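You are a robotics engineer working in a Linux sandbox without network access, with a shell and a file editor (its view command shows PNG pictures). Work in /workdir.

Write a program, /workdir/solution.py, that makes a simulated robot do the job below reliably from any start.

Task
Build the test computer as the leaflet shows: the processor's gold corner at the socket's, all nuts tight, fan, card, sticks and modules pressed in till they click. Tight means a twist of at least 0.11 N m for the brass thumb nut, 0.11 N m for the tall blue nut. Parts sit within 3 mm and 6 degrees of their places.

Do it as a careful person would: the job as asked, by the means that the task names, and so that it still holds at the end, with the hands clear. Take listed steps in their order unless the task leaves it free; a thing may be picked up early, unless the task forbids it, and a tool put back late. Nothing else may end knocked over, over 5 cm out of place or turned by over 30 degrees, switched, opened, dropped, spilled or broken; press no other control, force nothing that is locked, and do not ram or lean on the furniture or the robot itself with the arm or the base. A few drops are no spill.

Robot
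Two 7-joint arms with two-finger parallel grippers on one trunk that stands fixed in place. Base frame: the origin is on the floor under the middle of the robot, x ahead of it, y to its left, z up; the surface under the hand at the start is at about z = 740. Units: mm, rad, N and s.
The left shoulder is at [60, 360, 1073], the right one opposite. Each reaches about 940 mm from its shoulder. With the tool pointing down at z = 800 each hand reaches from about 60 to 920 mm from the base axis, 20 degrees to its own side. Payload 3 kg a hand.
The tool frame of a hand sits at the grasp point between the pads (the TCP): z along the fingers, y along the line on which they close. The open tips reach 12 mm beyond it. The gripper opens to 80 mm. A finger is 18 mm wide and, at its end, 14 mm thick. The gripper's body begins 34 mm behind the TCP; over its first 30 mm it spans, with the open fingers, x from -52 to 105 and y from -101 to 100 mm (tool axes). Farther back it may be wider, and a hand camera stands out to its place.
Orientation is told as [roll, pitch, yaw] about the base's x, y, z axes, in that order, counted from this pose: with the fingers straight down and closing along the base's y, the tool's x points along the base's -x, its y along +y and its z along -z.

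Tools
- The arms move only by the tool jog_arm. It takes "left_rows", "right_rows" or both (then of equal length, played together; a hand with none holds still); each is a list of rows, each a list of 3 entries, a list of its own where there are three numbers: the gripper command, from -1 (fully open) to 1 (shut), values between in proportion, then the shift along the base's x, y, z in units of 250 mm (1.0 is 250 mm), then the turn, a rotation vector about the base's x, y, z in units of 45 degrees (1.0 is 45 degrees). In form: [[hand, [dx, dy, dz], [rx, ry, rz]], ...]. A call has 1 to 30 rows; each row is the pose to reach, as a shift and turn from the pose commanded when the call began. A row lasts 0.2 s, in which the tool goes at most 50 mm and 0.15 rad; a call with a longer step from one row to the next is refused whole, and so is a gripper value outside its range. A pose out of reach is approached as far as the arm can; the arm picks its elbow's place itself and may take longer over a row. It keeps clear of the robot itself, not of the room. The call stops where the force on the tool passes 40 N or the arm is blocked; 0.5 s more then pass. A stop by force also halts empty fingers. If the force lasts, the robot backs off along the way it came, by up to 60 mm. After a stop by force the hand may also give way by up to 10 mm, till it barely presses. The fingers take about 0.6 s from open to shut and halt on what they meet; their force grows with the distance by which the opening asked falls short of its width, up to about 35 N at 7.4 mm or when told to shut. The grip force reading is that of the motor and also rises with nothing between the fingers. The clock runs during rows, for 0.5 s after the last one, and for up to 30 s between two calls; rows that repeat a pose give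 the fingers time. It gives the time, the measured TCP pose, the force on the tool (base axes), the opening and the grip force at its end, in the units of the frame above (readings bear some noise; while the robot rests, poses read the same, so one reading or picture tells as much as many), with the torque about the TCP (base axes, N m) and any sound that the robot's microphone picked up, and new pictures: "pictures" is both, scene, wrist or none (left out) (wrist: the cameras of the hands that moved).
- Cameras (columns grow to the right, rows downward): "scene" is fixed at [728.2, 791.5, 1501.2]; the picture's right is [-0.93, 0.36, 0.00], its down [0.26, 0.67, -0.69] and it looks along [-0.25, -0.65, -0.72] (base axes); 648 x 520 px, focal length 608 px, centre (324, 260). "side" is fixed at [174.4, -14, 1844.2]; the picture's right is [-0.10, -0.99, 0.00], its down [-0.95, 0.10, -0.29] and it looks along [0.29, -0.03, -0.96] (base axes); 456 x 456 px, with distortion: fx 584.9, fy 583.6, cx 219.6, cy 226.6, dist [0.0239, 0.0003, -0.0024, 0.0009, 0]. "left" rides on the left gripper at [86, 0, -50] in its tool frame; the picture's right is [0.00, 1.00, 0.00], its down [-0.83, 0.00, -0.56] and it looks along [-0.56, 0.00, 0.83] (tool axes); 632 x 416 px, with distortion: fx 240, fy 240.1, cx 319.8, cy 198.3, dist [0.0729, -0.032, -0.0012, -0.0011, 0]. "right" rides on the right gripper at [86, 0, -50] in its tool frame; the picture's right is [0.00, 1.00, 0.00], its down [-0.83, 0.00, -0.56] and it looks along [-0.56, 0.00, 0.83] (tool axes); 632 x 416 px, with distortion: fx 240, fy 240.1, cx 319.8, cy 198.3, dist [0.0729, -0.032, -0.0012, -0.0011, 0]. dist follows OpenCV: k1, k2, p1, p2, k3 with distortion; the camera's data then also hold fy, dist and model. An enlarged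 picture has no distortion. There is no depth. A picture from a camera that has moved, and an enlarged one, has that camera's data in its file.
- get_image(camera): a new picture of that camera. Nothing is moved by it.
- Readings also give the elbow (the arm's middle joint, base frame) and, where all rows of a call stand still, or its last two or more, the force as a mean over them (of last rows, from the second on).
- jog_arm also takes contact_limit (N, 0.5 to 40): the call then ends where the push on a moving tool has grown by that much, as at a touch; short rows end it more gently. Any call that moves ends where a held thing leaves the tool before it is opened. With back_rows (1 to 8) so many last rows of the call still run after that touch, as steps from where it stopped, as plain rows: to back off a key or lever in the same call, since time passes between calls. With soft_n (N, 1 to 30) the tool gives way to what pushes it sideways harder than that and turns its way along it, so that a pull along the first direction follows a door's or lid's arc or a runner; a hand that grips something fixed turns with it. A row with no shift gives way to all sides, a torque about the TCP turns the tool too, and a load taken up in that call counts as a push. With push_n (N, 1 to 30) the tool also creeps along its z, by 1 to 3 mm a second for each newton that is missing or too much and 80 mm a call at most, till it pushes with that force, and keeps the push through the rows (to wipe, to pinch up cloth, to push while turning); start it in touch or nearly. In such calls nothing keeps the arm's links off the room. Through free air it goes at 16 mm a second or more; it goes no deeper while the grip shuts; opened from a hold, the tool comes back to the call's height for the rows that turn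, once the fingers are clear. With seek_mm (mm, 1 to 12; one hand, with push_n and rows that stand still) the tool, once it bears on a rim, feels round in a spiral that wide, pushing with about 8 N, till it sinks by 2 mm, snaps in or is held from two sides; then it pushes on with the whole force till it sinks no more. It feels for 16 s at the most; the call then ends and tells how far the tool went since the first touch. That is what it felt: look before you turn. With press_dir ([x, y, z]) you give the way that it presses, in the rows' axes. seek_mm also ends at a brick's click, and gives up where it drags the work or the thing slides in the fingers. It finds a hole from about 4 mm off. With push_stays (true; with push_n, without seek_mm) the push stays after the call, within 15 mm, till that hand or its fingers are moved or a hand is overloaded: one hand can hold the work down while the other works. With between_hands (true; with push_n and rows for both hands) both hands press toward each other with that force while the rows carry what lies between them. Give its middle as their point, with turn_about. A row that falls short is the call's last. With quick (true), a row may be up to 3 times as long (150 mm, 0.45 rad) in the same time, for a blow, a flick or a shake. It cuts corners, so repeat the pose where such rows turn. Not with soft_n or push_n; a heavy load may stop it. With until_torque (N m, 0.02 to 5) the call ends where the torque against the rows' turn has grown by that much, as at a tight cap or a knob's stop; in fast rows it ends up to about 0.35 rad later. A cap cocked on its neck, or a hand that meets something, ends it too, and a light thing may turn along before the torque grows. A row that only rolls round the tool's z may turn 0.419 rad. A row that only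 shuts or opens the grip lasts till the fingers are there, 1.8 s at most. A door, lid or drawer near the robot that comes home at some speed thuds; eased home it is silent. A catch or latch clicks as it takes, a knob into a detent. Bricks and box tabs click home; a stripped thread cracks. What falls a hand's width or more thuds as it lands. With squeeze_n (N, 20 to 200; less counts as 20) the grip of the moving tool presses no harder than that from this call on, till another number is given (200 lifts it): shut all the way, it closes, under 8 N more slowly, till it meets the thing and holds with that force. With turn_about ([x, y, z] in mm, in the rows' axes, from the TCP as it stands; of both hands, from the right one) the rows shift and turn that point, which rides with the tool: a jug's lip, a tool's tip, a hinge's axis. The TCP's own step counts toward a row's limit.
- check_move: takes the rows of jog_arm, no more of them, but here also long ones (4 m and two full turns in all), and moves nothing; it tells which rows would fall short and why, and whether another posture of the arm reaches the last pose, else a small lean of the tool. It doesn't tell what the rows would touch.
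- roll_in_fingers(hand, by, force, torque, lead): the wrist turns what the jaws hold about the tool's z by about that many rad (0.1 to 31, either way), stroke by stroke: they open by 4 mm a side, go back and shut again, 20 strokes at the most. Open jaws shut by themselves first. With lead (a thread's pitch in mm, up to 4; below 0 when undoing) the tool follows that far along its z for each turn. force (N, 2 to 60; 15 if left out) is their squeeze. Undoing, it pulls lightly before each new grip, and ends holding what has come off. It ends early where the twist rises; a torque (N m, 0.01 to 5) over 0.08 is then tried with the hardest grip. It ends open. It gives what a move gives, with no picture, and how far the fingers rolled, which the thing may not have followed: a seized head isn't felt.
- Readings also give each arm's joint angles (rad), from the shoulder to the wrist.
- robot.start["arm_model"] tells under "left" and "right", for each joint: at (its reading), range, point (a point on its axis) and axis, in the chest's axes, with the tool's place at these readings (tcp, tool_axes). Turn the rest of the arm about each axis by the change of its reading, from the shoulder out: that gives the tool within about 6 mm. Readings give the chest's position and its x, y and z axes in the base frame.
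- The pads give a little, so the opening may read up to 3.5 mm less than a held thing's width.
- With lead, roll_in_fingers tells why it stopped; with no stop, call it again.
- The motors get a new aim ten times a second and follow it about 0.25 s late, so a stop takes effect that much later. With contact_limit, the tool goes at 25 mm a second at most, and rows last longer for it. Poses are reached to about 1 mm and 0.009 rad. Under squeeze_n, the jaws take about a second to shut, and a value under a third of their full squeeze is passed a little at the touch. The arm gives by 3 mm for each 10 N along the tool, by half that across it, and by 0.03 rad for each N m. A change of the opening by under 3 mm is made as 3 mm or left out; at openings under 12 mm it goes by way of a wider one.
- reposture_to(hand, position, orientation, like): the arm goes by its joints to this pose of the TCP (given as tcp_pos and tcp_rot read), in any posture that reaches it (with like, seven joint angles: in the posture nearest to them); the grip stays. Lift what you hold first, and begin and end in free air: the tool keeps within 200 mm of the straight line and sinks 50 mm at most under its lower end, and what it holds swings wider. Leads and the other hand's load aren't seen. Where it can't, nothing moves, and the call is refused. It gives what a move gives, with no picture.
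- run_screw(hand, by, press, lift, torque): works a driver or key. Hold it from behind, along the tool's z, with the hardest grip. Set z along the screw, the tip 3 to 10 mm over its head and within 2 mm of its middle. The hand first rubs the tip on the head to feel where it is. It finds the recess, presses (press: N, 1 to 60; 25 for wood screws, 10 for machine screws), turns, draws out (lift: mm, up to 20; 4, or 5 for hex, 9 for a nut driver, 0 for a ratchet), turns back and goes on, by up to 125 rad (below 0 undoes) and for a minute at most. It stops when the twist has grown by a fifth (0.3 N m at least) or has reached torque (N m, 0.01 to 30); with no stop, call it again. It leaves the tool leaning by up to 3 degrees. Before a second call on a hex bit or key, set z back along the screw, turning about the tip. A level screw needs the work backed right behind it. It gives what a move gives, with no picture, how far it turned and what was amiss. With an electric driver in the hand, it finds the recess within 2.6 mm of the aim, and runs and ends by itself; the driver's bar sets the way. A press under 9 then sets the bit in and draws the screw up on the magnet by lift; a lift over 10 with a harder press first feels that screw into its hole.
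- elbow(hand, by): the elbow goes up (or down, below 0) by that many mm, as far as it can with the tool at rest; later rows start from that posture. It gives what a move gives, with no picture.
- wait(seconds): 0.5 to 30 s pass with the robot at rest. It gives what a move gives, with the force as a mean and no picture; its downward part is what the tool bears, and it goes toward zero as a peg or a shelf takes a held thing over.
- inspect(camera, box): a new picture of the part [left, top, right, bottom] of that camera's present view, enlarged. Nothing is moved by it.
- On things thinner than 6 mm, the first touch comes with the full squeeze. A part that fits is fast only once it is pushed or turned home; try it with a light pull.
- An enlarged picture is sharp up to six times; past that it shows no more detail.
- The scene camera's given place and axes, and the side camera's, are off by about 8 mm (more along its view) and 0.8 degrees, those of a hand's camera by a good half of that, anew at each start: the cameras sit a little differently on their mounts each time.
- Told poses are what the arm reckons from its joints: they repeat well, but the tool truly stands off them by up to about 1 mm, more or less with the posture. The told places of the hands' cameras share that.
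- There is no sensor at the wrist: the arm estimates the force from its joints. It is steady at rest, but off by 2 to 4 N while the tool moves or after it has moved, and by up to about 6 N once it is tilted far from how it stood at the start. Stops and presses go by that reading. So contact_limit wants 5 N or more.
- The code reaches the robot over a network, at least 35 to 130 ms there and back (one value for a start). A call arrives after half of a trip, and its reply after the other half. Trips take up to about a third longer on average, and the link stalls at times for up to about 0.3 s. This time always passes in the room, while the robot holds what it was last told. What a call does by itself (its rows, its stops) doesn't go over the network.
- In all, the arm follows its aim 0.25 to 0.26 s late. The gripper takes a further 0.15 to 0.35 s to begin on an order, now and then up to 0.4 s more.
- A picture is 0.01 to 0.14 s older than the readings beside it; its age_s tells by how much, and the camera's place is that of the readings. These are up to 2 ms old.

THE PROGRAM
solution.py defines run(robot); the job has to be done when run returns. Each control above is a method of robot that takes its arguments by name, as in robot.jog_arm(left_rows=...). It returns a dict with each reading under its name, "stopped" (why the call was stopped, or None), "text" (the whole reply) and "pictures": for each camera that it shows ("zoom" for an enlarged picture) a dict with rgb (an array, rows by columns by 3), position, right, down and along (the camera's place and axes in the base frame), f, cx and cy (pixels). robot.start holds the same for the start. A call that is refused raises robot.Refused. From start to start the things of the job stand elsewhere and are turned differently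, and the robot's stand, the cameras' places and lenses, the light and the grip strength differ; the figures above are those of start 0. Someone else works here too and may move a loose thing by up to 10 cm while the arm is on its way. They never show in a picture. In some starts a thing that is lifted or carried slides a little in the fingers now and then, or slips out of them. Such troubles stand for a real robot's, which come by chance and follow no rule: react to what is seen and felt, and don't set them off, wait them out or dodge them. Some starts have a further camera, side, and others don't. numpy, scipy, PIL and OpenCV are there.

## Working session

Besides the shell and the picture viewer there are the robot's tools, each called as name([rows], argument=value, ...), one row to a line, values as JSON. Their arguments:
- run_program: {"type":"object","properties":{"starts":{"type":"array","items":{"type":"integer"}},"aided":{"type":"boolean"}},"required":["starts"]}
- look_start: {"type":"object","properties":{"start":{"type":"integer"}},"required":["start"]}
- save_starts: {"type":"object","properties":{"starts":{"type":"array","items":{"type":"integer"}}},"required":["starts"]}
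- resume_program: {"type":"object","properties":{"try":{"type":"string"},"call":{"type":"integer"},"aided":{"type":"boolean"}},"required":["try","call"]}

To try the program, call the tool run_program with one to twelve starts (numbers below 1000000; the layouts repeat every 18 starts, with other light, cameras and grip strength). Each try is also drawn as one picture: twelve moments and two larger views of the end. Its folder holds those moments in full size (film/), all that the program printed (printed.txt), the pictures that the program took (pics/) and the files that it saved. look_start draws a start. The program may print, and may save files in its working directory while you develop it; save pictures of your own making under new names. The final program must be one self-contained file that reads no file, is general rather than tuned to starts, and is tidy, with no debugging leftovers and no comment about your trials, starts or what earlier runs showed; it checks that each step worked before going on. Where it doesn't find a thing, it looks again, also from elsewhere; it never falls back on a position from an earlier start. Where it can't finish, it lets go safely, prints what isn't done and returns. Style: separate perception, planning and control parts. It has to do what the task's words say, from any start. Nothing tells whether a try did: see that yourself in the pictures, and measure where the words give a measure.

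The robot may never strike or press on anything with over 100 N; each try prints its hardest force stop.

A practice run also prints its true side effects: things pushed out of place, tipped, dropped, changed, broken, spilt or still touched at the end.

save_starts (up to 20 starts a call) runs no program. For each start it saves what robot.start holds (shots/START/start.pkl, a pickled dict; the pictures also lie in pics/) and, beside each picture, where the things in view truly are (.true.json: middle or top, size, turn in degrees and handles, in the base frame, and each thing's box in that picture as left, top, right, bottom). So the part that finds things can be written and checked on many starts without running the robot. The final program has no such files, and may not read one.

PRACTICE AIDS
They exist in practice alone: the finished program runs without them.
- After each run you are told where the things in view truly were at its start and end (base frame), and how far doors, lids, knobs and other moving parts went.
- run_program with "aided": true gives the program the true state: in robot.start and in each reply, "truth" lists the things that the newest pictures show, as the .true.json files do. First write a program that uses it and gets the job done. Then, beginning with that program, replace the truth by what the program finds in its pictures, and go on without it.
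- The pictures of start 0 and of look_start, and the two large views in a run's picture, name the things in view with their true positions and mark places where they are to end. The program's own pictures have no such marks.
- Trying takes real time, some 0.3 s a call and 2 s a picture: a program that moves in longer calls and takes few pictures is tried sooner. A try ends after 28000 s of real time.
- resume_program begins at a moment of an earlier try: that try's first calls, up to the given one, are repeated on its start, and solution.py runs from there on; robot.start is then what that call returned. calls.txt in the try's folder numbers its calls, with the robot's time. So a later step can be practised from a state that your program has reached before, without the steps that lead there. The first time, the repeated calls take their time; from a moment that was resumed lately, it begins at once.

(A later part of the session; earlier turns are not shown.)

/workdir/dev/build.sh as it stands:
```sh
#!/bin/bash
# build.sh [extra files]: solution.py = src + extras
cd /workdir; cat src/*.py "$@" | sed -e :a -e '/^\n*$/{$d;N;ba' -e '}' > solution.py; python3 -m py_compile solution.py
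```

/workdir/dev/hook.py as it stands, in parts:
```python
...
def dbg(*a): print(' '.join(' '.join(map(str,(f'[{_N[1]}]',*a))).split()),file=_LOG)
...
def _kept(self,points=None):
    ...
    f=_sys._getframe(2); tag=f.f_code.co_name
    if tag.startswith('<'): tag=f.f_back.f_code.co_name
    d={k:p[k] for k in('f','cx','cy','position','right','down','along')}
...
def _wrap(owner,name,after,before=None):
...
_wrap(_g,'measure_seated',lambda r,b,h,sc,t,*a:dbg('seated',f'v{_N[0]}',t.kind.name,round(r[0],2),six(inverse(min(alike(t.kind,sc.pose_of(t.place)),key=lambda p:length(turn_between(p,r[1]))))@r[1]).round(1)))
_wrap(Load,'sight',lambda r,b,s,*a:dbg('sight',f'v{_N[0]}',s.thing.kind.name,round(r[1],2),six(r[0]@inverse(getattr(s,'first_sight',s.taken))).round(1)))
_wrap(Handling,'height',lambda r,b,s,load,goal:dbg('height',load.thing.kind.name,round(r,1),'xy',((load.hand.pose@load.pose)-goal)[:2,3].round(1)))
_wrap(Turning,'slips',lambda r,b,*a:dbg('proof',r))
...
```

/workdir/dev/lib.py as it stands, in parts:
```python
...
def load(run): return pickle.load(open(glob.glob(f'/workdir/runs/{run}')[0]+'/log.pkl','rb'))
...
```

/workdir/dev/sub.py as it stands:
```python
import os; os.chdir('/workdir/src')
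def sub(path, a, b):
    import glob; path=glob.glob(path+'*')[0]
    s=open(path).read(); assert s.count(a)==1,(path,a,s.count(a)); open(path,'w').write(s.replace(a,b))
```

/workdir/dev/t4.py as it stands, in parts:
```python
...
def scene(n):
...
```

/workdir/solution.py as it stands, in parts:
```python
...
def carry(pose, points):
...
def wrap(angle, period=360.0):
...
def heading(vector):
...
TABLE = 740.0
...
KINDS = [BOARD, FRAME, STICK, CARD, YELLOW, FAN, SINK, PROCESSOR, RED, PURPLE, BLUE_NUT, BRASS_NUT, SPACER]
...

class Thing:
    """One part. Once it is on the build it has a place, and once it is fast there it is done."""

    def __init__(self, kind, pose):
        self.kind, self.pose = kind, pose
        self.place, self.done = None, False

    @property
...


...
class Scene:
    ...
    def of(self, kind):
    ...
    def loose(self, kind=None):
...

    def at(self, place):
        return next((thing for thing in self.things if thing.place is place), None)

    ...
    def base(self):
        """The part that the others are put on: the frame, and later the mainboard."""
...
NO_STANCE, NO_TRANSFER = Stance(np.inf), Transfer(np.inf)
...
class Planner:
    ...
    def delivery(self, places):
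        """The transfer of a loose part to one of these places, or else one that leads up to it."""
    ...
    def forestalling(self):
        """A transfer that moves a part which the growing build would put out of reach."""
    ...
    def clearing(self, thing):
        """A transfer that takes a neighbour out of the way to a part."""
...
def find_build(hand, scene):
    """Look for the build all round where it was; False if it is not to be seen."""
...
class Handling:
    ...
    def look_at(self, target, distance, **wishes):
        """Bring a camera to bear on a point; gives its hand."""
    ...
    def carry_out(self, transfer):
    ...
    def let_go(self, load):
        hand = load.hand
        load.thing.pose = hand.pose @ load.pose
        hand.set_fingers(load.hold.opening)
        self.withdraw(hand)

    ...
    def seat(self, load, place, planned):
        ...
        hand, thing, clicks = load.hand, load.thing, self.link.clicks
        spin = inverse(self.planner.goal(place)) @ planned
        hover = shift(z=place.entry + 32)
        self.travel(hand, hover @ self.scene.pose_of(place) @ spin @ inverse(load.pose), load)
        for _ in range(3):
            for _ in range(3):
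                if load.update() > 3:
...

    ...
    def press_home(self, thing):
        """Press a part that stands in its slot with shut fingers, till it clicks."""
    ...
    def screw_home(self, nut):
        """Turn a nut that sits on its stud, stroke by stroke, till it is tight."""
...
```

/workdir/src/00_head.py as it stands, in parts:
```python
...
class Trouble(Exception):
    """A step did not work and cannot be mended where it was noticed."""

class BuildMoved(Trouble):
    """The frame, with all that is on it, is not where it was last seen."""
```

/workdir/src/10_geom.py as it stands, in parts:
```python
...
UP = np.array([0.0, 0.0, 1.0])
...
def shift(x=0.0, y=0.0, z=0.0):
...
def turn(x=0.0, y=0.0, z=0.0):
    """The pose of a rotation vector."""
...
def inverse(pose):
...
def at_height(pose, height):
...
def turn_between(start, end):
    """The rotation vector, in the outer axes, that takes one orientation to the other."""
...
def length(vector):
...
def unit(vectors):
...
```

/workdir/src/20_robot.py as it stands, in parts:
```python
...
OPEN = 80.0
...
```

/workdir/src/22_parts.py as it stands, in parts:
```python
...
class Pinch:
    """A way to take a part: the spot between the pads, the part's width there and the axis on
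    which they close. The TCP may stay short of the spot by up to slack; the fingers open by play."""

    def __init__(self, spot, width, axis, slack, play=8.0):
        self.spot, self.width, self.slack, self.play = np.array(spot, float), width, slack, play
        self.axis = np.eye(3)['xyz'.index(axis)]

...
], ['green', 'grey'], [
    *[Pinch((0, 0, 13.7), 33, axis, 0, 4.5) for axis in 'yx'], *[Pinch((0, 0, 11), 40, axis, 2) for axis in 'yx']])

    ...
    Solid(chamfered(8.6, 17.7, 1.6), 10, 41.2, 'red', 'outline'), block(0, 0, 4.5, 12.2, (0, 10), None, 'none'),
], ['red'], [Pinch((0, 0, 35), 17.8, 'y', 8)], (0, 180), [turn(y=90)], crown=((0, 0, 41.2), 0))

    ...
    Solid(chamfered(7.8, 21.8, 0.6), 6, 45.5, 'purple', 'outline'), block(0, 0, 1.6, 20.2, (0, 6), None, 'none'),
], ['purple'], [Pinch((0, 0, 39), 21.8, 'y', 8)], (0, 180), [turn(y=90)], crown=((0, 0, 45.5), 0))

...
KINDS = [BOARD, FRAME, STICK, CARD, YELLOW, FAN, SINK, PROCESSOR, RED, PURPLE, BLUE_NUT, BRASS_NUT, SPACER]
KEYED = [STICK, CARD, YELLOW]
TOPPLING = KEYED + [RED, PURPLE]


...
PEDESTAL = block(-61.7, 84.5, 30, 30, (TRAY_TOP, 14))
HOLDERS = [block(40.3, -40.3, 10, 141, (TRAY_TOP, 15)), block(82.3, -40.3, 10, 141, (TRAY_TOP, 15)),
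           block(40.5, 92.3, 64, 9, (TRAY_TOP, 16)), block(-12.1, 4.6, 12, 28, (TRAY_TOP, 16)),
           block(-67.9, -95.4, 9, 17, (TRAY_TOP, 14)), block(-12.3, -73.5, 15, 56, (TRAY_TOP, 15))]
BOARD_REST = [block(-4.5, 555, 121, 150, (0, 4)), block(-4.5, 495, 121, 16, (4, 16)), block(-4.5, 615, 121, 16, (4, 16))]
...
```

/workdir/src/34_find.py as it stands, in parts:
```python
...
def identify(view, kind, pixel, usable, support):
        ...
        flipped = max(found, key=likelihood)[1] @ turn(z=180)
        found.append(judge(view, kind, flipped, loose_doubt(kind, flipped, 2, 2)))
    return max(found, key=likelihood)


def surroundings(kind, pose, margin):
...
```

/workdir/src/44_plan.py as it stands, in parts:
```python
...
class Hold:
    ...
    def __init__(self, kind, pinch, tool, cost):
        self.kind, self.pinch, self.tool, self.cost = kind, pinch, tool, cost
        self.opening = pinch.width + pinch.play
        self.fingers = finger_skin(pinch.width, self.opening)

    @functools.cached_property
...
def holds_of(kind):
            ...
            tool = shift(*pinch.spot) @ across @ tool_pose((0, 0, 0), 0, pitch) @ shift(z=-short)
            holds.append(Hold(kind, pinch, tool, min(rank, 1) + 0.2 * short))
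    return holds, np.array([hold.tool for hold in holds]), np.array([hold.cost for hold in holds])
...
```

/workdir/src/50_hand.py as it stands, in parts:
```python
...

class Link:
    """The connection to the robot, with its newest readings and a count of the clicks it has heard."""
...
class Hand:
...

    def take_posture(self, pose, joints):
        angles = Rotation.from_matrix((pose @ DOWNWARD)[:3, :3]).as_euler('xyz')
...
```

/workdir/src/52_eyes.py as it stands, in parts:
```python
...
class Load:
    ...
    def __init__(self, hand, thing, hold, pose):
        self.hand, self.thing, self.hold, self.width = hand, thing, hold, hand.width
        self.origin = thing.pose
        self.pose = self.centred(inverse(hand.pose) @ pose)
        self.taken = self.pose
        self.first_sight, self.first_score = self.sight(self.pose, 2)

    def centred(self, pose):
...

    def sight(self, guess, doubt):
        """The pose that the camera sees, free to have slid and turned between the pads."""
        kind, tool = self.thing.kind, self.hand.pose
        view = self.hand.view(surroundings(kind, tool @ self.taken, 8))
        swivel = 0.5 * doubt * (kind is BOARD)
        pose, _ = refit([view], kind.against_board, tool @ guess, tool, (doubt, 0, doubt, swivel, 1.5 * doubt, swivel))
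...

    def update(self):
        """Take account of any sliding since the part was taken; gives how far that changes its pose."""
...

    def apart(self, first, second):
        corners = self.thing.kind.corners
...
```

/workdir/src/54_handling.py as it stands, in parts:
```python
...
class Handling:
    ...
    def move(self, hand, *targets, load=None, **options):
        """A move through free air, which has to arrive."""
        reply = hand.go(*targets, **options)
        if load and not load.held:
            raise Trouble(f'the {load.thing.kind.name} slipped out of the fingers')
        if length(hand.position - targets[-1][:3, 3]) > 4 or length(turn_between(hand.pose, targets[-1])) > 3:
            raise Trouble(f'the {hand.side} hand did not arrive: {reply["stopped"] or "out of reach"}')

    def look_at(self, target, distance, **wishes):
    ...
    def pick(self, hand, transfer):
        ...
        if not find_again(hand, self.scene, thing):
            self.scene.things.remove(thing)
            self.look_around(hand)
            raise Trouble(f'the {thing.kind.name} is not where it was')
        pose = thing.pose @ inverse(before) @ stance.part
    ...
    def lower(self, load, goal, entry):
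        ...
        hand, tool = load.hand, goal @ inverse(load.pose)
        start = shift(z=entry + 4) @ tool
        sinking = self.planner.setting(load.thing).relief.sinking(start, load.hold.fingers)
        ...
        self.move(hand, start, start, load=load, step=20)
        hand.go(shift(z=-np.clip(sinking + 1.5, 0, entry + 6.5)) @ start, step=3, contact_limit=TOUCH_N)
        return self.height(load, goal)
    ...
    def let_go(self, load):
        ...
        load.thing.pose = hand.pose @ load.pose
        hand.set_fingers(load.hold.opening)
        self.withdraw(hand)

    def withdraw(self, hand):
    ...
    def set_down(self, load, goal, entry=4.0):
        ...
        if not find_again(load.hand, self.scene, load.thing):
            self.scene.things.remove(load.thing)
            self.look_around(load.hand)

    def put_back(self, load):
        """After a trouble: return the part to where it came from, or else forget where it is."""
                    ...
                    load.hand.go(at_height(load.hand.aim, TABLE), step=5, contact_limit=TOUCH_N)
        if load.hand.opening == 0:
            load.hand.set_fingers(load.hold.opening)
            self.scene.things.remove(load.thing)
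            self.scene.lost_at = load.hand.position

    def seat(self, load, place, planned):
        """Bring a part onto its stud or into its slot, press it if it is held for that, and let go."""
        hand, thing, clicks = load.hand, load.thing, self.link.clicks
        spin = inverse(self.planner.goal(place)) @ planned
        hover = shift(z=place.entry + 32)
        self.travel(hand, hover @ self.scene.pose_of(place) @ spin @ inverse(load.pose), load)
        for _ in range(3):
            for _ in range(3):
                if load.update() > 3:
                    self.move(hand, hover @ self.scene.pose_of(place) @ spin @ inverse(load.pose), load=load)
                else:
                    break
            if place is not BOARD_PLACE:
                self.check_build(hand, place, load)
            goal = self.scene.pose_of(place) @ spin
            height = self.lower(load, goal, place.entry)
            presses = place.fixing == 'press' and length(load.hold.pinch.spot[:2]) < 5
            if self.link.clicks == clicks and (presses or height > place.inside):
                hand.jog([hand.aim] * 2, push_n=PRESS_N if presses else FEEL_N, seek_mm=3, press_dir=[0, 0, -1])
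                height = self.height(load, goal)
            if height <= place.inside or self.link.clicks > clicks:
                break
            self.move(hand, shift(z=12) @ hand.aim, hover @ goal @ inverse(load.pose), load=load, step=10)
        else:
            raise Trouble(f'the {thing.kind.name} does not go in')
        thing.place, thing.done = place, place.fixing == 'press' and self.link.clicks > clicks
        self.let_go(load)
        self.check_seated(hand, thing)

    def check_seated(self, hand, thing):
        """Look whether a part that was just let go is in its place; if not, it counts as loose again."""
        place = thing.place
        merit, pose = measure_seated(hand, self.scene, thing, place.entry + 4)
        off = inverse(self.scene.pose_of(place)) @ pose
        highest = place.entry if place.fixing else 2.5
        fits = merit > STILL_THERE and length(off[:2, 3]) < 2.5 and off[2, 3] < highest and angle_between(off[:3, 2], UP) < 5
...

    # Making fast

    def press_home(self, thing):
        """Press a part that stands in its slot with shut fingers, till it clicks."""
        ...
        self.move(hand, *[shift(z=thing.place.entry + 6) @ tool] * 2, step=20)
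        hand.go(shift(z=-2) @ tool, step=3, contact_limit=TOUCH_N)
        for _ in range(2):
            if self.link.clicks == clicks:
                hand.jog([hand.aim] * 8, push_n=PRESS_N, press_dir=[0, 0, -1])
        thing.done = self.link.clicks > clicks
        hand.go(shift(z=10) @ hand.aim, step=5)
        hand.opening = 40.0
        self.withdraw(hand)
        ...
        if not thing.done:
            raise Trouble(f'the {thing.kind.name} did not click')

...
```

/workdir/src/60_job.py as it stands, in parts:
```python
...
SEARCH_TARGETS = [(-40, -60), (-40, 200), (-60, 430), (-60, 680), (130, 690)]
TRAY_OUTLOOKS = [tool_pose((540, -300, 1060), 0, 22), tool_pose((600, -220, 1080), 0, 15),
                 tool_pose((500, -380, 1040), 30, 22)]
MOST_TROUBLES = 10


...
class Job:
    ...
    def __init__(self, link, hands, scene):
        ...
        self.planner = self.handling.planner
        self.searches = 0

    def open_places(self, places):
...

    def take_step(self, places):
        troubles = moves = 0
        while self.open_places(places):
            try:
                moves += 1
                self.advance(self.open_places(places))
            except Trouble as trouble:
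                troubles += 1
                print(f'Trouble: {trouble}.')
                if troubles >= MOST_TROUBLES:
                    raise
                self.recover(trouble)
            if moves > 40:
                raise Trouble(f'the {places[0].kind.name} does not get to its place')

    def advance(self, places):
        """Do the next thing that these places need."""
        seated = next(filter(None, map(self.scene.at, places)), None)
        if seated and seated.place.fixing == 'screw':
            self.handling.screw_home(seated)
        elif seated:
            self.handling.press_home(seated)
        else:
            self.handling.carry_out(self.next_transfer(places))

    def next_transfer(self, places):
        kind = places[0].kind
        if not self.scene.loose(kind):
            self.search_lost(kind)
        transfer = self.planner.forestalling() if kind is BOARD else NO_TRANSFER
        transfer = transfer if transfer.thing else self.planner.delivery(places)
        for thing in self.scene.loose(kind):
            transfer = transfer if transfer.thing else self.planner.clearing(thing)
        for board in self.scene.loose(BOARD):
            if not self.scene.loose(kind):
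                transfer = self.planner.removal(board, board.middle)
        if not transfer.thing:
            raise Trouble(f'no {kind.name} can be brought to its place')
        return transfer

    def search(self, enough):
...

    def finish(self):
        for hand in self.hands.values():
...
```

```bash
cd /workdir; cat > /tmp/p1.py <<'EOF'
exec(open('/workdir/dev/sub.py').read())
# parts
sub('22','''    which they close. The TCP may stay short of the spot by up to slack; the fingers open by play."""

    def __init__(self, spot, width, axis, slack, play=8.0):
        self.spot, self.width, self.slack, self.play = np.array(spot, float), width, slack, play
''','''    which they close. The TCP may stay short of the spot by up to slack. plays tell by how much the
    fingers open to take the part and to let it go; risk is what speaks against the pinch."""

    def __init__(self, spot, width, axis, slack, plays=(8.0, 8.0), risk=0.0):
        self.spot, self.width, self.slack, self.plays, self.risk = np.array(spot, float), width, slack, plays, risk
''')
sub('22','''    *[Pinch((0, 0, 13.7), 33, axis, 0, 4.5) for axis in 'yx'], *[Pinch((0, 0, 11), 40, axis, 2) for axis in 'yx']])''',
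'''    *[Pinch((0, 0, 13.7), 33, axis, 0, (4.5, 14)) for axis in 'yx'],
    *[Pinch((0, 0, 11), 40, axis, 2) for axis in 'yx']])''')
sub('22','''['red'], [Pinch((0, 0, 35), 17.8, 'y', 8)], (0, 180), [turn(y=90)], crown''','''['red'], [Pinch((0, 0, 35), 17.8, 'y', 8)], lies=[turn(y=90)], crown''')
sub('22','''['purple'], [Pinch((0, 0, 39), 21.8, 'y', 8)], (0, 180), [turn(y=90)], crown''','''['purple'], [Pinch((0, 0, 45), 7.8, 'x', 6, (14, 6)), Pinch((0, 0, 39), 21.8, 'y', 8, risk=10)],
    lies=[turn(y=90)], crown''')
sub('22','''KEYED = [STICK, CARD, YELLOW]
TOPPLING = KEYED + [RED, PURPLE]
''','''# Thin parts that stand only in a holder or slot and go in only one way round; some do not show which.
UNMARKED = [RED, PURPLE]
KEYED = [STICK, CARD, YELLOW] + UNMARKED
''')
sub('22','''HOLDERS = [block(40.3, -40.3, 10, 141, (TRAY_TOP, 15)), block(82.3, -40.3, 10, 141, (TRAY_TOP, 15)),
           block(40.5, 92.3, 64, 9, (TRAY_TOP, 16)), block(-12.1, 4.6, 12, 28, (TRAY_TOP, 16)),
           block(-67.9, -95.4, 9, 17, (TRAY_TOP, 14)),''','''HOLDERS = [block(40.3, -40.3, 12.5, 141, (TRAY_TOP, 22)), block(82.3, -40.3, 12.5, 141, (TRAY_TOP, 22)),
           block(40.5, 92.3, 64, 9, (TRAY_TOP, 16)), block(-12.1, 4.6, 13, 28, (TRAY_TOP, 21)),
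           block(-67.9, -95.4, 9, 17, (TRAY_TOP, 14)),''')
import glob
for f in glob.glob('*.py'):
    s=open(f).read(); open(f,'w').write(s.replace('TOPPLING','KEYED'))
# plan
sub('44','''        self.opening = pinch.width + pinch.play
        self.fingers = finger_skin(pinch.width, self.opening)
''','''        self.opening, self.release = (min(OPEN, pinch.width + play) for play in pinch.plays)
        self.fingers = finger_skin(pinch.width, max(self.opening, self.release))
''')
sub('44','min(rank, 1) + 0.2 * short','min(rank, 1) + pinch.risk + 0.2 * short')
# hand
sub('50','''class Link:''','''# How far the arm gives under a downward push, in mm for each N, and the share of that by which it skids outward.
GIVE, SKID = 0.5, 0.18


class Link:''')
sub('50','''    def take_posture(''','''    def push_way(self, force):
        """The way to aim a push that is to act straight down."""
        return unit(-UP - SKID * (force > 15) * unit((self.position - self.arm.points[0]) * (1, 1, 0)))

    def seek(self, force):
        """Feel round for a hole under what the hand holds, and push it in."""
        self.jog([self.aim] * 2, push_n=force, seek_mm=3, press_dir=self.push_way(force).tolist())

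    def press(self, force):
        """Bear down on what the tool touches, and ease off again."""
        start, way = self.aim, self.push_way(force)
        if not self.jog([start] * 8, push_n=force, press_dir=way.tolist())['stopped']:
            depth = start[2, 3] - self.position[2] + GIVE * self.reading('ft_force')[2]
            self.aim = shift(*depth * way) @ start
        self.go(*[shift(z=6) @ start] * 2, step=8)
        self.aim = self.pose

    def take_posture(''')
# eyes
sub('52','''        self.origin = thing.pose
        self.pose = self.centred(inverse(hand.pose) @ pose)
        self.taken = self.pose
        self.first_sight, self.first_score = self.sight(self.pose, 2)
''','''        self.origin = pose
        self.pose = self.centred(inverse(hand.pose) @ pose)
        seen, self.first_score = self.sight(self.view(), self.pose, 2)
        self.seen = seen if self.first_score > STILL_THERE else self.pose
        self.bias = inverse(self.seen) @ self.pose
''')
sub('52','''    def sight(self, guess, doubt):
        """The pose that the camera sees, free to have slid and turned between the pads."""
        kind, tool = self.thing.kind, self.hand.pose
        view = self.hand.view(surroundings(kind, tool @ self.taken, 8))
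''','''    def view(self):
        return self.hand.view(surroundings(self.thing.kind, self.hand.pose @ self.pose, 8))

    def sight(self, view, guess, doubt):
        """The pose that the camera sees, free to have slid and turned between the pads."""
        kind, tool = self.thing.kind, self.hand.pose
''')
s=open('52_eyes.py').read(); a=s.index('    def update(self):'); b=s.index('    def apart(')
open('52_eyes.py','w').write(s[:a]+'''    def update(self, suspected=False):
        """Take account of any sliding that is plain to see, or else suspected; gives how far the part has slid."""
        kind, before, view, tool = self.thing.kind, self.pose, self.view(), self.hand.pose
        seen, score = self.sight(view, self.seen, 5)
        _, unmoved = refit([view], kind.against_board, tool @ self.seen, tool, (0.25, 0.25, 0.25, 0, 0, 0), rounds=1)
        needed = unmoved + (0.02 if suspected or kind is BOARD else 0.15)
        if score > max(0.6 * self.first_score, STILL_THERE, needed) and self.apart(seen, self.seen) > 1.2:
            self.seen, self.pose = seen, self.centred(seen @ self.bias)
        return self.apart(before, self.pose)

'''+s[b:])
# handling
sub('54','''        reply = hand.go(*targets, **options)
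        if load and not load.held:
            raise Trouble(f'the {load.thing.kind.name} slipped out of the fingers')
        if length(hand.position - targets[-1][:3, 3]) > 4 or length(turn_between(hand.pose, targets[-1])) > 3:
            raise Trouble(f'the {hand.side} hand did not arrive: {reply["stopped"] or "out of reach"}')
''','''        stopped = hand.go(*targets, **options)['stopped']
        if not stopped and 3 < length(hand.position - targets[-1][:3, 3]) < 20 and length(hand.reading('ft_force')) < 8:
            stopped = hand.go(targets[-1], **options)['stopped']
        if load and not load.held:
            raise Trouble(f'the {load.thing.kind.name} slipped out of the fingers')
        if length(hand.position - targets[-1][:3, 3]) > 4 or length(turn_between(hand.pose, targets[-1])) > 3:
            raise Trouble(f'the {hand.side} hand did not arrive: {stopped or "out of reach"}')
''')
sub('54','''        start = shift(z=entry + 4) @ tool''','''        start = shift(z=entry + 6) @ tool''')
sub('54','''0, entry + 6.5))''','''0, entry + 8.5))''')
sub('54','''        hand.set_fingers(load.hold.opening)
        self.withdraw(hand)
''','''        hand.set_fingers(load.hold.release)
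        if hand.width > load.hold.release + 1:
            hand.set_fingers(hand.width + 8)
        self.withdraw(hand)
''')
sub('54','''            self.scene.things.remove(load.thing)
            self.look_around(load.hand)

    def put_back''','''            self.scene.lose(load.thing)
            self.look_around(load.hand)

    def put_back''')
sub('54','''            self.scene.things.remove(thing)
            self.look_around(hand)
            raise''','''            self.scene.lose(thing)
            self.look_around(hand)
            raise''')
s=open('54_handling.py').read(); a=s.index('        if load.hand.opening == 0:'); b=s.index('    # Making fast')
open('54_handling.py','w').write(s[:a]+'''        if load.hand.opening == 0:
            load.thing.pose = load.hand.pose @ load.pose
            load.hand.set_fingers(load.hold.release)
            self.scene.lose(load.thing)

    def seat(self, load, place, planned):
        """Bring a part onto its stud or into its slot and let go; it may also have clicked or slipped into it."""
        hand, thing, clicks = load.hand, load.thing, self.link.clicks
        try:
            self.insert(load, place, inverse(self.planner.goal(place)) @ planned)
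        except Trouble:
            off = (hand.pose @ load.pose - self.scene.pose_of(place))[:3, 3]
            if length(off[:2]) > 15 or (load.held and self.link.clicks == clicks):
                raise
        thing.place, thing.done = place, place.fixing == 'press' and self.link.clicks > clicks
        self.let_go(load)
        self.check_seated(hand, thing)

    def insert(self, load, place, spin):
        """Lower a part till it is on its stud or in its slot, and press it if it is held over its middle."""
        hand, clicks = load.hand, self.link.clicks
        presses = place.fixing == 'press' and length(load.hold.pinch.spot[:2]) < 5

        def hover():
            return shift(z=place.entry + 32) @ self.scene.pose_of(place) @ spin @ inverse(load.pose)

        self.travel(hand, hover(), load)
        for attempt in range(3):
            for _ in range(3):
                if load.update(attempt > 0) < 3:
                    break
                self.move(hand, hover(), load=load)
            if place is not BOARD_PLACE:
                self.check_build(hand, place, load)
            goal = self.scene.pose_of(place) @ spin
            height = self.lower(load, goal, place.entry)
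            if self.link.clicks == clicks and (presses or height > place.inside):
                hand.seek(PRESS_N if presses else FEEL_N)
                height = self.height(load, goal)
            if height <= place.inside or self.link.clicks > clicks:
                return
            self.move(hand, shift(z=12) @ hand.aim, hover(), load=load, step=10)
        raise Misfit(f'the {load.thing.kind.name} does not go in')

    def check_seated(self, hand, thing):
        """Look whether a part that was just let go is in its place; if not, it counts as lost."""
        place = thing.place
        for second_look in (False, True):
            if second_look:
                self.check_build(hand, place)
            merit, pose = measure_seated(hand, self.scene, thing, place.entry + 4)
            off = inverse(self.scene.pose_of(place)) @ pose
            low = off[2, 3] < (place.entry if place.fixing else 2.5)
            if thing.done or (merit > STILL_THERE and length(off[:2, 3]) < 2.5 and low and angle_between(off[:3, 2], UP) < 5):
                thing.done = thing.done or not place.fixing
                thing.pose = pose if place is BOARD_PLACE or not thing.done else at_height(pose, pose[2, 3] - off[2, 3])
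                return
        self.scene.lose(thing)
        raise Trouble(f'the {thing.kind.name} is not in its place')

'''+s[b:])
sub('54','''                hand.jog([hand.aim] * 8, push_n=PRESS_N, press_dir=[0, 0, -1])
        thing.done = self.link.clicks > clicks
        hand.go(shift(z=10) @ hand.aim, step=5)
''','''                hand.go(shift(z=-2) @ tool, step=3, contact_limit=TOUCH_N)
                hand.press(PRESS_N)
        thing.done = self.link.clicks > clicks
''')
sub('54','''        hand.go(shift(z=-2) @ tool, step=3, contact_limit=TOUCH_N)
        for _ in range(2):''','''        for _ in range(2):''')
sub('54','''            raise Trouble(f'the {thing.kind.name} did not click')''','''            raise Misfit(f'the {thing.kind.name} did not click')''')
sub('00','''class BuildMoved''','''class Misfit(Trouble):
    """A part was brought to its place but does not go home there."""


class BuildMoved''')
EOF
python3 /tmp/p1.py; grep -n "lost_at\|things.remove" src/*.py dev/hook.py
```

```text
src/36_scene.py:28:        self.lost_at = None
src/36_scene.py:94:                self.things.remove(thing)
src/60_job.py:99:        if self.scene.lost_at is not None:
src/60_job.py:100:            spot, self.scene.lost_at = self.scene.lost_at, None
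src/60_job.py:103:            self.scene.lost_at = self.scene.loose(BOARD)[0].middle
dev/hook.py:70:    _pk.dump(dict(scene=_state(job.scene),hands={s:(h.mount,h.balance,h.opening,h.aim) for s,h in job.hands.items()},busy=job.planner.busy_side,searches=job.searches,lost=job.scene.lost_at,
dev/hook.py:88:    job=Job(link,hands,_restore(d['scene'])); job.planner.busy_side=d['busy']; job.searches=d['searches']; job.scene.lost_at=d['lost']
```

```bash
cd /workdir; cat > /tmp/p2.py <<'EOF'
exec(open('/workdir/dev/sub.py').read())
sub('36','''        self.lost_at = None
''','''        self.leads = []
''')
sub('36','''        self.place, self.done = None, False
''','''        self.place, self.done, self.misfits = None, False, 0
''')
sub('36','''class Thing:''','''# A spot to look at, as long as fewer parts of a kind are known than the count.
Lead = namedtuple('Lead', 'kind spot count')


class Thing:''')
sub('36','''    def at(self, place):''','''    def expect(self, kind, spot):
        """Note that one more part of a kind should lie about this spot."""
        self.leads.append(Lead(kind, spot, len(self.of(kind)) + 1))

    def lose(self, thing):
        self.things.remove(thing)
        self.expect(thing.kind, thing.middle)

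    def at(self, place):''')
sub('00','''    """A part was brought to its place but does not go home there."""
''','''    """A part was brought to its place but does not go home there."""

    def __init__(self, thing, fault):
        super().__init__(f'the {thing.kind.name} {fault}')
        self.thing = thing
''')
sub('54','''Misfit(f'the {load.thing.kind.name} does not go in')''','''Misfit(load.thing, 'does not go in')''')
sub('54','''Misfit(f'the {thing.kind.name} did not click')''','''Misfit(thing, 'did not click')''')
sub('54','''        try:
            self.insert(load, place, inverse(self.planner.goal(place)) @ planned)
''','''        spin = inverse(self.planner.goal(place)) @ planned
        spin = turn(z=min(thing.kind.turns, key=lambda yaw: abs(wrap(yaw - heading(spin[:, 0])))))
        try:
            self.insert(load, place, spin)
''')
sub('54','''        thing.place, thing.done = place, place.fixing == 'press' and self.link.clicks > clicks
        self.let_go(load)
''','''        thing.pose = self.scene.pose_of(place) @ spin
        thing.place, thing.done = place, place.fixing == 'press' and self.link.clicks > clicks
        self.let_go(load)
''')
sub('54','''        load.thing.pose = hand.pose @ load.pose
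        hand.set_fingers(load.hold.release)
        if hand.width''','''        hand.set_fingers(load.hold.release)
        if hand.width''')
sub('54','''        self.let_go(load)
        load.thing.pose = at_height(load.thing.pose, goal[2, 3])
''','''        load.thing.pose = at_height(load.hand.pose @ load.pose, goal[2, 3])
        self.let_go(load)
''')
s=open('60_job.py').read(); a=s.index('    def take_step('); b=s.index('    def finish(')
open('60_job.py','w').write(s[:a]+'''    def take_step(self, places):
        troubles, unmended = 0, None
        for _ in range(MOST_MOVES):
            try:
                trouble, unmended = unmended, None
                if trouble:
                    self.recover(trouble)
                if not self.open_places(places):
                    return
                self.advance(self.open_places(places))
            except Trouble as trouble:
                troubles, unmended = troubles + 1, trouble
                print(f'Trouble: {trouble}.')
                if troubles >= MOST_TROUBLES:
                    break
        raise Trouble(f'the {places[0].kind.name} does not get to its place')

    def advance(self, places):
        """Do the next thing that these places need."""
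        seated = next(filter(None, map(self.scene.at, places)), None)
        if self.scene.leads:
            self.follow(self.scene.leads.pop())
        elif seated and seated.place.fixing == 'screw':
            self.handling.screw_home(seated)
        elif seated:
            self.handling.press_home(seated)
        elif self.scene.loose(places[0].kind):
            self.handling.carry_out(self.next_transfer(places))
        else:
            self.find(places[0].kind)

    def next_transfer(self, places):
        kind = places[0].kind
        transfer = self.planner.forestalling() if kind is BOARD else NO_TRANSFER
        transfer = transfer if transfer.thing else self.planner.delivery(places)
        for thing in self.scene.loose(kind):
            transfer = transfer if transfer.thing else self.planner.clearing(thing)
        if not transfer.thing:
            raise Trouble(f'no {kind.name} can be brought to its place')
        return transfer

    def search(self, enough):
        """Look the bench over, each time from other places, till enough is found."""
        yaw, offset, distance = next(self.search_styles)
        targets = SEARCH_TARGETS[::-1 if self.planner.busy_side == 'left' else 1]
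        for x, y in targets:
            if not enough():
                self.handling.look_around(self.handling.look_at(carry(self.scene.tray, (x, y + offset, 0)), distance, yaw=yaw))
        return bool(enough())

    def find(self, kind):
        """Look for a part that has not been seen: first under the mainboard, if that is still loose."""
        for board in self.scene.loose(BOARD):
            if not self.board_lifted:
                spot, removal = board.middle, self.planner.removal(board, board.middle)
                if removal.thing:
                    self.handling.carry_out(removal)
                self.board_lifted = True
                return self.scene.expect(kind, spot)
        if not self.search(lambda: self.scene.loose(kind)):
            raise Trouble(f'no {kind.name} is to be seen')

    def follow(self, lead):
        """Look for a missing part about a spot, from several sides."""
        for yaw in (0, -70, 70):
            if len(self.scene.of(lead.kind)) < lead.count:
                self.handling.look_around(self.handling.look_at((*lead.spot[:2], TABLE), 270, yaw=yaw))

    def recover(self, trouble):
        """Get the hand clear of the work, and draw the lesson from a trouble."""
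        hand = self.hands[self.planner.busy_side]
        if hand.position[2] < TABLE + 150:
            hand.go(shift(z=45) @ hand.aim, step=10, contact_limit=15)
        if isinstance(trouble, BuildMoved):
            find_build(self.handling.look_at(self.scene.base.middle, 330), self.scene)
        if isinstance(trouble, Misfit):
            self.start_over(trouble.thing)

    def start_over(self, thing):
        """A part that has twice failed to go home is taken anew, a keyed one the other way round."""
        thing.misfits += 1
        if thing.misfits % 2 == 0:
            thing.place = None
            thing.pose = thing.pose @ turn(z=180 * (thing.kind in KEYED))

'''+s[b:])
sub('60','''        self.searches = 0
''','''        self.search_styles = itertools.cycle(SEARCH_STYLES)
        self.board_lifted = False
''')
sub('60','''MOST_TROUBLES = 10
''','''MOST_TROUBLES, MOST_MOVES = 12, 50
''')
sub('60','''TRAY_OUTLOOKS =''','''# For one search after another: the hand's yaw, a sideways shift of the targets and the camera's distance.
SEARCH_STYLES = [(0, 0, 350), (-60, 60, 290), (60, -60, 290), (0, 110, 250)]
TRAY_OUTLOOKS =''')
s=open('../dev/hook.py').read()
s=s.replace("searches=job.searches,lost=job.scene.lost_at","lifted=job.board_lifted,leads=[(l.kind.name,l.spot,l.count) for l in job.scene.leads]")
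s=s.replace("job.searches=d['searches']; job.scene.lost_at=d['lost']","job.board_lifted=d.get('lifted',True); job.scene.leads=[Lead(next(k for k in KINDS if k.name==n),p,c) for n,p,c in d.get('leads',[])]")
s=s.replace("getattr(s,'first_sight',s.taken)","getattr(s,'seen',s.pose)")
s=s.replace("_wrap(Handling,'height'","_wrap(Load,'update',lambda r,b,s,*a:r>0.01 and dbg('slid',round(r,1)))\n_wrap(Handling,'height'")
s=s.replace("if tag.startswith('<'): tag=f.f_back.f_code.co_name","if tag.startswith('<') or tag=='view': tag=f.f_back.f_code.co_name")
open('../dev/hook.py','w').write(s)
EOF
python3 /tmp/p2.py; dev/build.sh dev/hook.py; python3 -m pyflakes solution.py 2>/dev/null | head; cat dev/t4.py | cut -c1-200
```

```text
# dry run of the planner on saved scenes
exec(open('/workdir/dev/lib.py').read())
def tl(T): return f'({T[0,3]:.0f},{T[1,3]:.0f} y{heading(T[:3,1])-90:.0f} p{np.degrees(np.arcsin(np.clip(T[2,0],-1,1))):.0f})'
def scene(n):
    d,truth=pickle.load(open(f'/workdir/dev/scene{n}.pkl','rb')); sc=restore(d); sc.seen[:]=True
    for t in sc.things:
        if t.kind in KEYED and np.trace(t.pose[:3,:3])<-0.9 and t.pose[2,2]>.9: t.pose=t.pose@turn(z=180)
        if t.kind is YELLOW and t.pose[2,0]>.9: t.pose=t.pose@turn(z=180)
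    for t in sc.things:
        if t.kind in(SPACER,BRASS_NUT): t.pose=shift(*t.middle[:2],740)
    if not sc.of(PROCESSOR): sc.things.append(Thing(PROCESSOR,sc.tray@shift(-61.7,84.5,14)))
    for t in sc.of(FRAME): t.pose=shift(*sc.tray[:3,3])@shift(-10,275.5,0)
    return sc
class Sim:
    def __init__(s,P): s.P=P; s.T=dict(REST_POSES); s.j={k:a.posture(s.T[k]) for k,a in P.arms.items()}; s.log=[]; s.n=0
    def go(s,side,*stops):
        a=s.P.arms[side]
        for T in stops:
            for p in a.way(s.T[side],T,20,5):
                s.j[side]=j=a.reach(s.j[side],p,2); F,pts,_=a.forward(j)
                s.log.append(((pts[3,1]-s.P.scene.tray[1,3]+300) if side=='right' else 999,np.minimum(j-a.limits[:,0],a.limits[:,1]-j)[:3].min(),length(F[:3,3]-p[:3,3])))
            s.T[side]=T
    def route(s,side,T,th=None):
        p=s.P.setting(th).passage(side,s.j[side],s.T[side],T,body_skin()[::5],bool(th)); s.go(side,*p.stops)
        if p.onward: s.j[side]=p.posture; s.T[side]=p.onward[0]; s.go(side,*p.onward); s.n+=1; s.h+='H' if th else 'h'
    def rest(s,side): s.route(side,REST_POSES[side])
    def transfer(s,tr):
        side=tr.pick.side; o='left' if side=='right' else 'right'; s.log=[]; s.h=''
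        if s.T[o] is not REST_POSES[o]: s.rest(o); s.T[o]=REST_POSES[o]
        s.route(side,lookout(tr.pick.tool)); s.go(side,tr.pick.tool); s.route(side,lookout(tr.put.tool),tr.thing); s.go(side,tr.put.tool,lookout(tr.put.tool))
        L=np.array(s.log); return s.h+(f'!E{L[:,0].min():.0f}' if L[:,0].min()<150 else '')+(f'!J{L[:,1].min():.1f}' if L[:,1].min()<.5 else '')+(f'!M{L[:,2].max():.0f}' if L[:,2].max()>3 else '')
for n in map(int,sys.argv[1:]):
    s=pickle.load(open(f'/workdir/shots/{n}/start.pkl','rb')); arms={k:Arm(s,k) for k in('left','right')}
    sc=scene(n); P=Planner(sc,arms); t0=time.time(); out=[]; sim=Sim(P)
    for places in STEPS:
        places=list(places); k=places[0].kind; tries=0; out.append('| '+k.name[:3])
        while places and tries<12:
            tries+=1
            if not sc.loose(k):
                th=Thing(k,sc.pose_of(places[0])); th.place=places.pop(0); th.done=True; sc.things.append(th); out.append('miss'); continue
            tr=P.forestalling() if k is BOARD else NO_TRANSFER
            tr=tr if tr.thing else P.delivery(places)
            for th in sc.loose(k): tr=tr if tr.thing else P.clearing(th)
            if not tr.thing:
                out.append('FAIL'); pickle.dump(dict(tray=sc.tray,seen=np.packbits(sc.seen),things=[(t.kind.name,t.pose,_PL.index(t.place) if t.place else None,t.done) for t in sc.things],places=[_PL.
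            P.busy_side=tr.pick.side; th=tr.thing
            txt=f'{tr.pick.side[0]}{tr.cost:.0f}'+(f'p{lean_of(tr.pick.tool):.0f}/{lean_of(tr.put.tool):.0f}' if max(lean_of(tr.pick.tool),lean_of(tr.put.tool))>13 else '')
            txt+=sim.transfer(tr)
            if tr.place:
                th.place=tr.place; th.pose=shift(z=2-tr.place.inside)@tr.put.part; places.remove(tr.place)
                if tr.place.fixing=='screw': sw=P.setting(th).sweep(th); txt+=f'~{sw.side[0]}{sw.first-sw.last:.0f}{"p%d"%lean_of(sw.hold.tool) if lean_of(sw.hold.tool)>1 else ""}' if sw.cost<np.inf e
                if tr.place.fixing=='press': txt+=f'^{P.setting(th).crowning(th).cost:.0f}'+('o' if length(tr.hold.pinch.spot[:2])>5 else '')
            else: th.pose=tr.put.part; txt=f'[{th.kind.name[:3]} {txt}]'
            out.append(txt)
    print(n,*out,f'{time.time()-t0:.0f}s rep{sim.n}',flush=True)
```

```bash
cd /workdir; cat > /tmp/p3.py <<'EOF'
exec(open('/workdir/dev/sub.py').read())
sub('34','''        found.append(judge(view, kind, flipped, loose_doubt(kind, flipped, 2, 2)))
''','''        found.append(judge(view, kind, flipped, loose_doubt(kind, flipped, 2, 2)))
    if kind in UNMARKED:
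        found += [(merit, pose @ turn(z=180)) for merit, pose in found]
''')
sub('60','''        elif seated and seated.place.fixing == 'screw':
            self.handling.screw_home(seated)
        elif seated:
            self.handling.press_home(seated)
''','''        elif seated:
            self.handling.make_fast(seated)
''')
sub('54','''    def press_home(self, thing):''','''    def make_fast(self, thing):
        if thing.place.fixing == 'screw':
            self.screw_home(thing)
        elif thing.place.fixing == 'press':
            self.press_home(thing)
        else:
            self.check_seated(self.look_at(thing.middle, 170 + thing.kind.radius), thing)

    def press_home(self, thing):''')
EOF
python3 /tmp/p3.py; dev/build.sh dev/hook.py; ls dev/scene*.pkl | tr '\n' ' '; (timeout 500 python3 dev/t4.py 8 > /tmp/a8.txt 2>&1 &  timeout 500 python3 dev/t4.py 11 > /tmp/a11.txt 2>&1; wait; cat /tmp/a8.txt /tmp/a11.txt)
```

```text
dev/scene0.pkl dev/scene1.pkl dev/scene10.pkl dev/scene11.pkl dev/scene12.pkl dev/scene13.pkl dev/scene14.pkl dev/scene15.pkl dev/scene16.pkl dev/scene17.pkl dev/scene2.pkl dev/scene3.pkl dev/scene4.pkl dev/scene5.pkl dev/scene6.pkl dev/scene7.pkl dev/scene8.pkl dev/scene9.pkl 8 | spa l5 r5 l4 miss | mai l1 | bra l3~l110 r3~r110 r2~r180 l3~l80 | pro r5 | hea r1 | blu l22p42/40~l180 l35p30/52~r180 | fan r1^0 | mem r4^1o r2^1o | net r3^1 | red r7^2 | pur r0^0 | yel r30p38/52^0 44s rep0
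11 | spa l4 l5 miss miss | mai l2 | bra l2~l120 l2~l110 l2~l80 l3~l180 | pro r6 | hea r2 | blu r1~r180 l21p29/52~l180 | fan r2^1 | mem r3^1o r2^1o | net r2^0 | red r1^1 | pur r1^1 | yel [yel r48!E135] l26p46/44H^1 74s rep1
```

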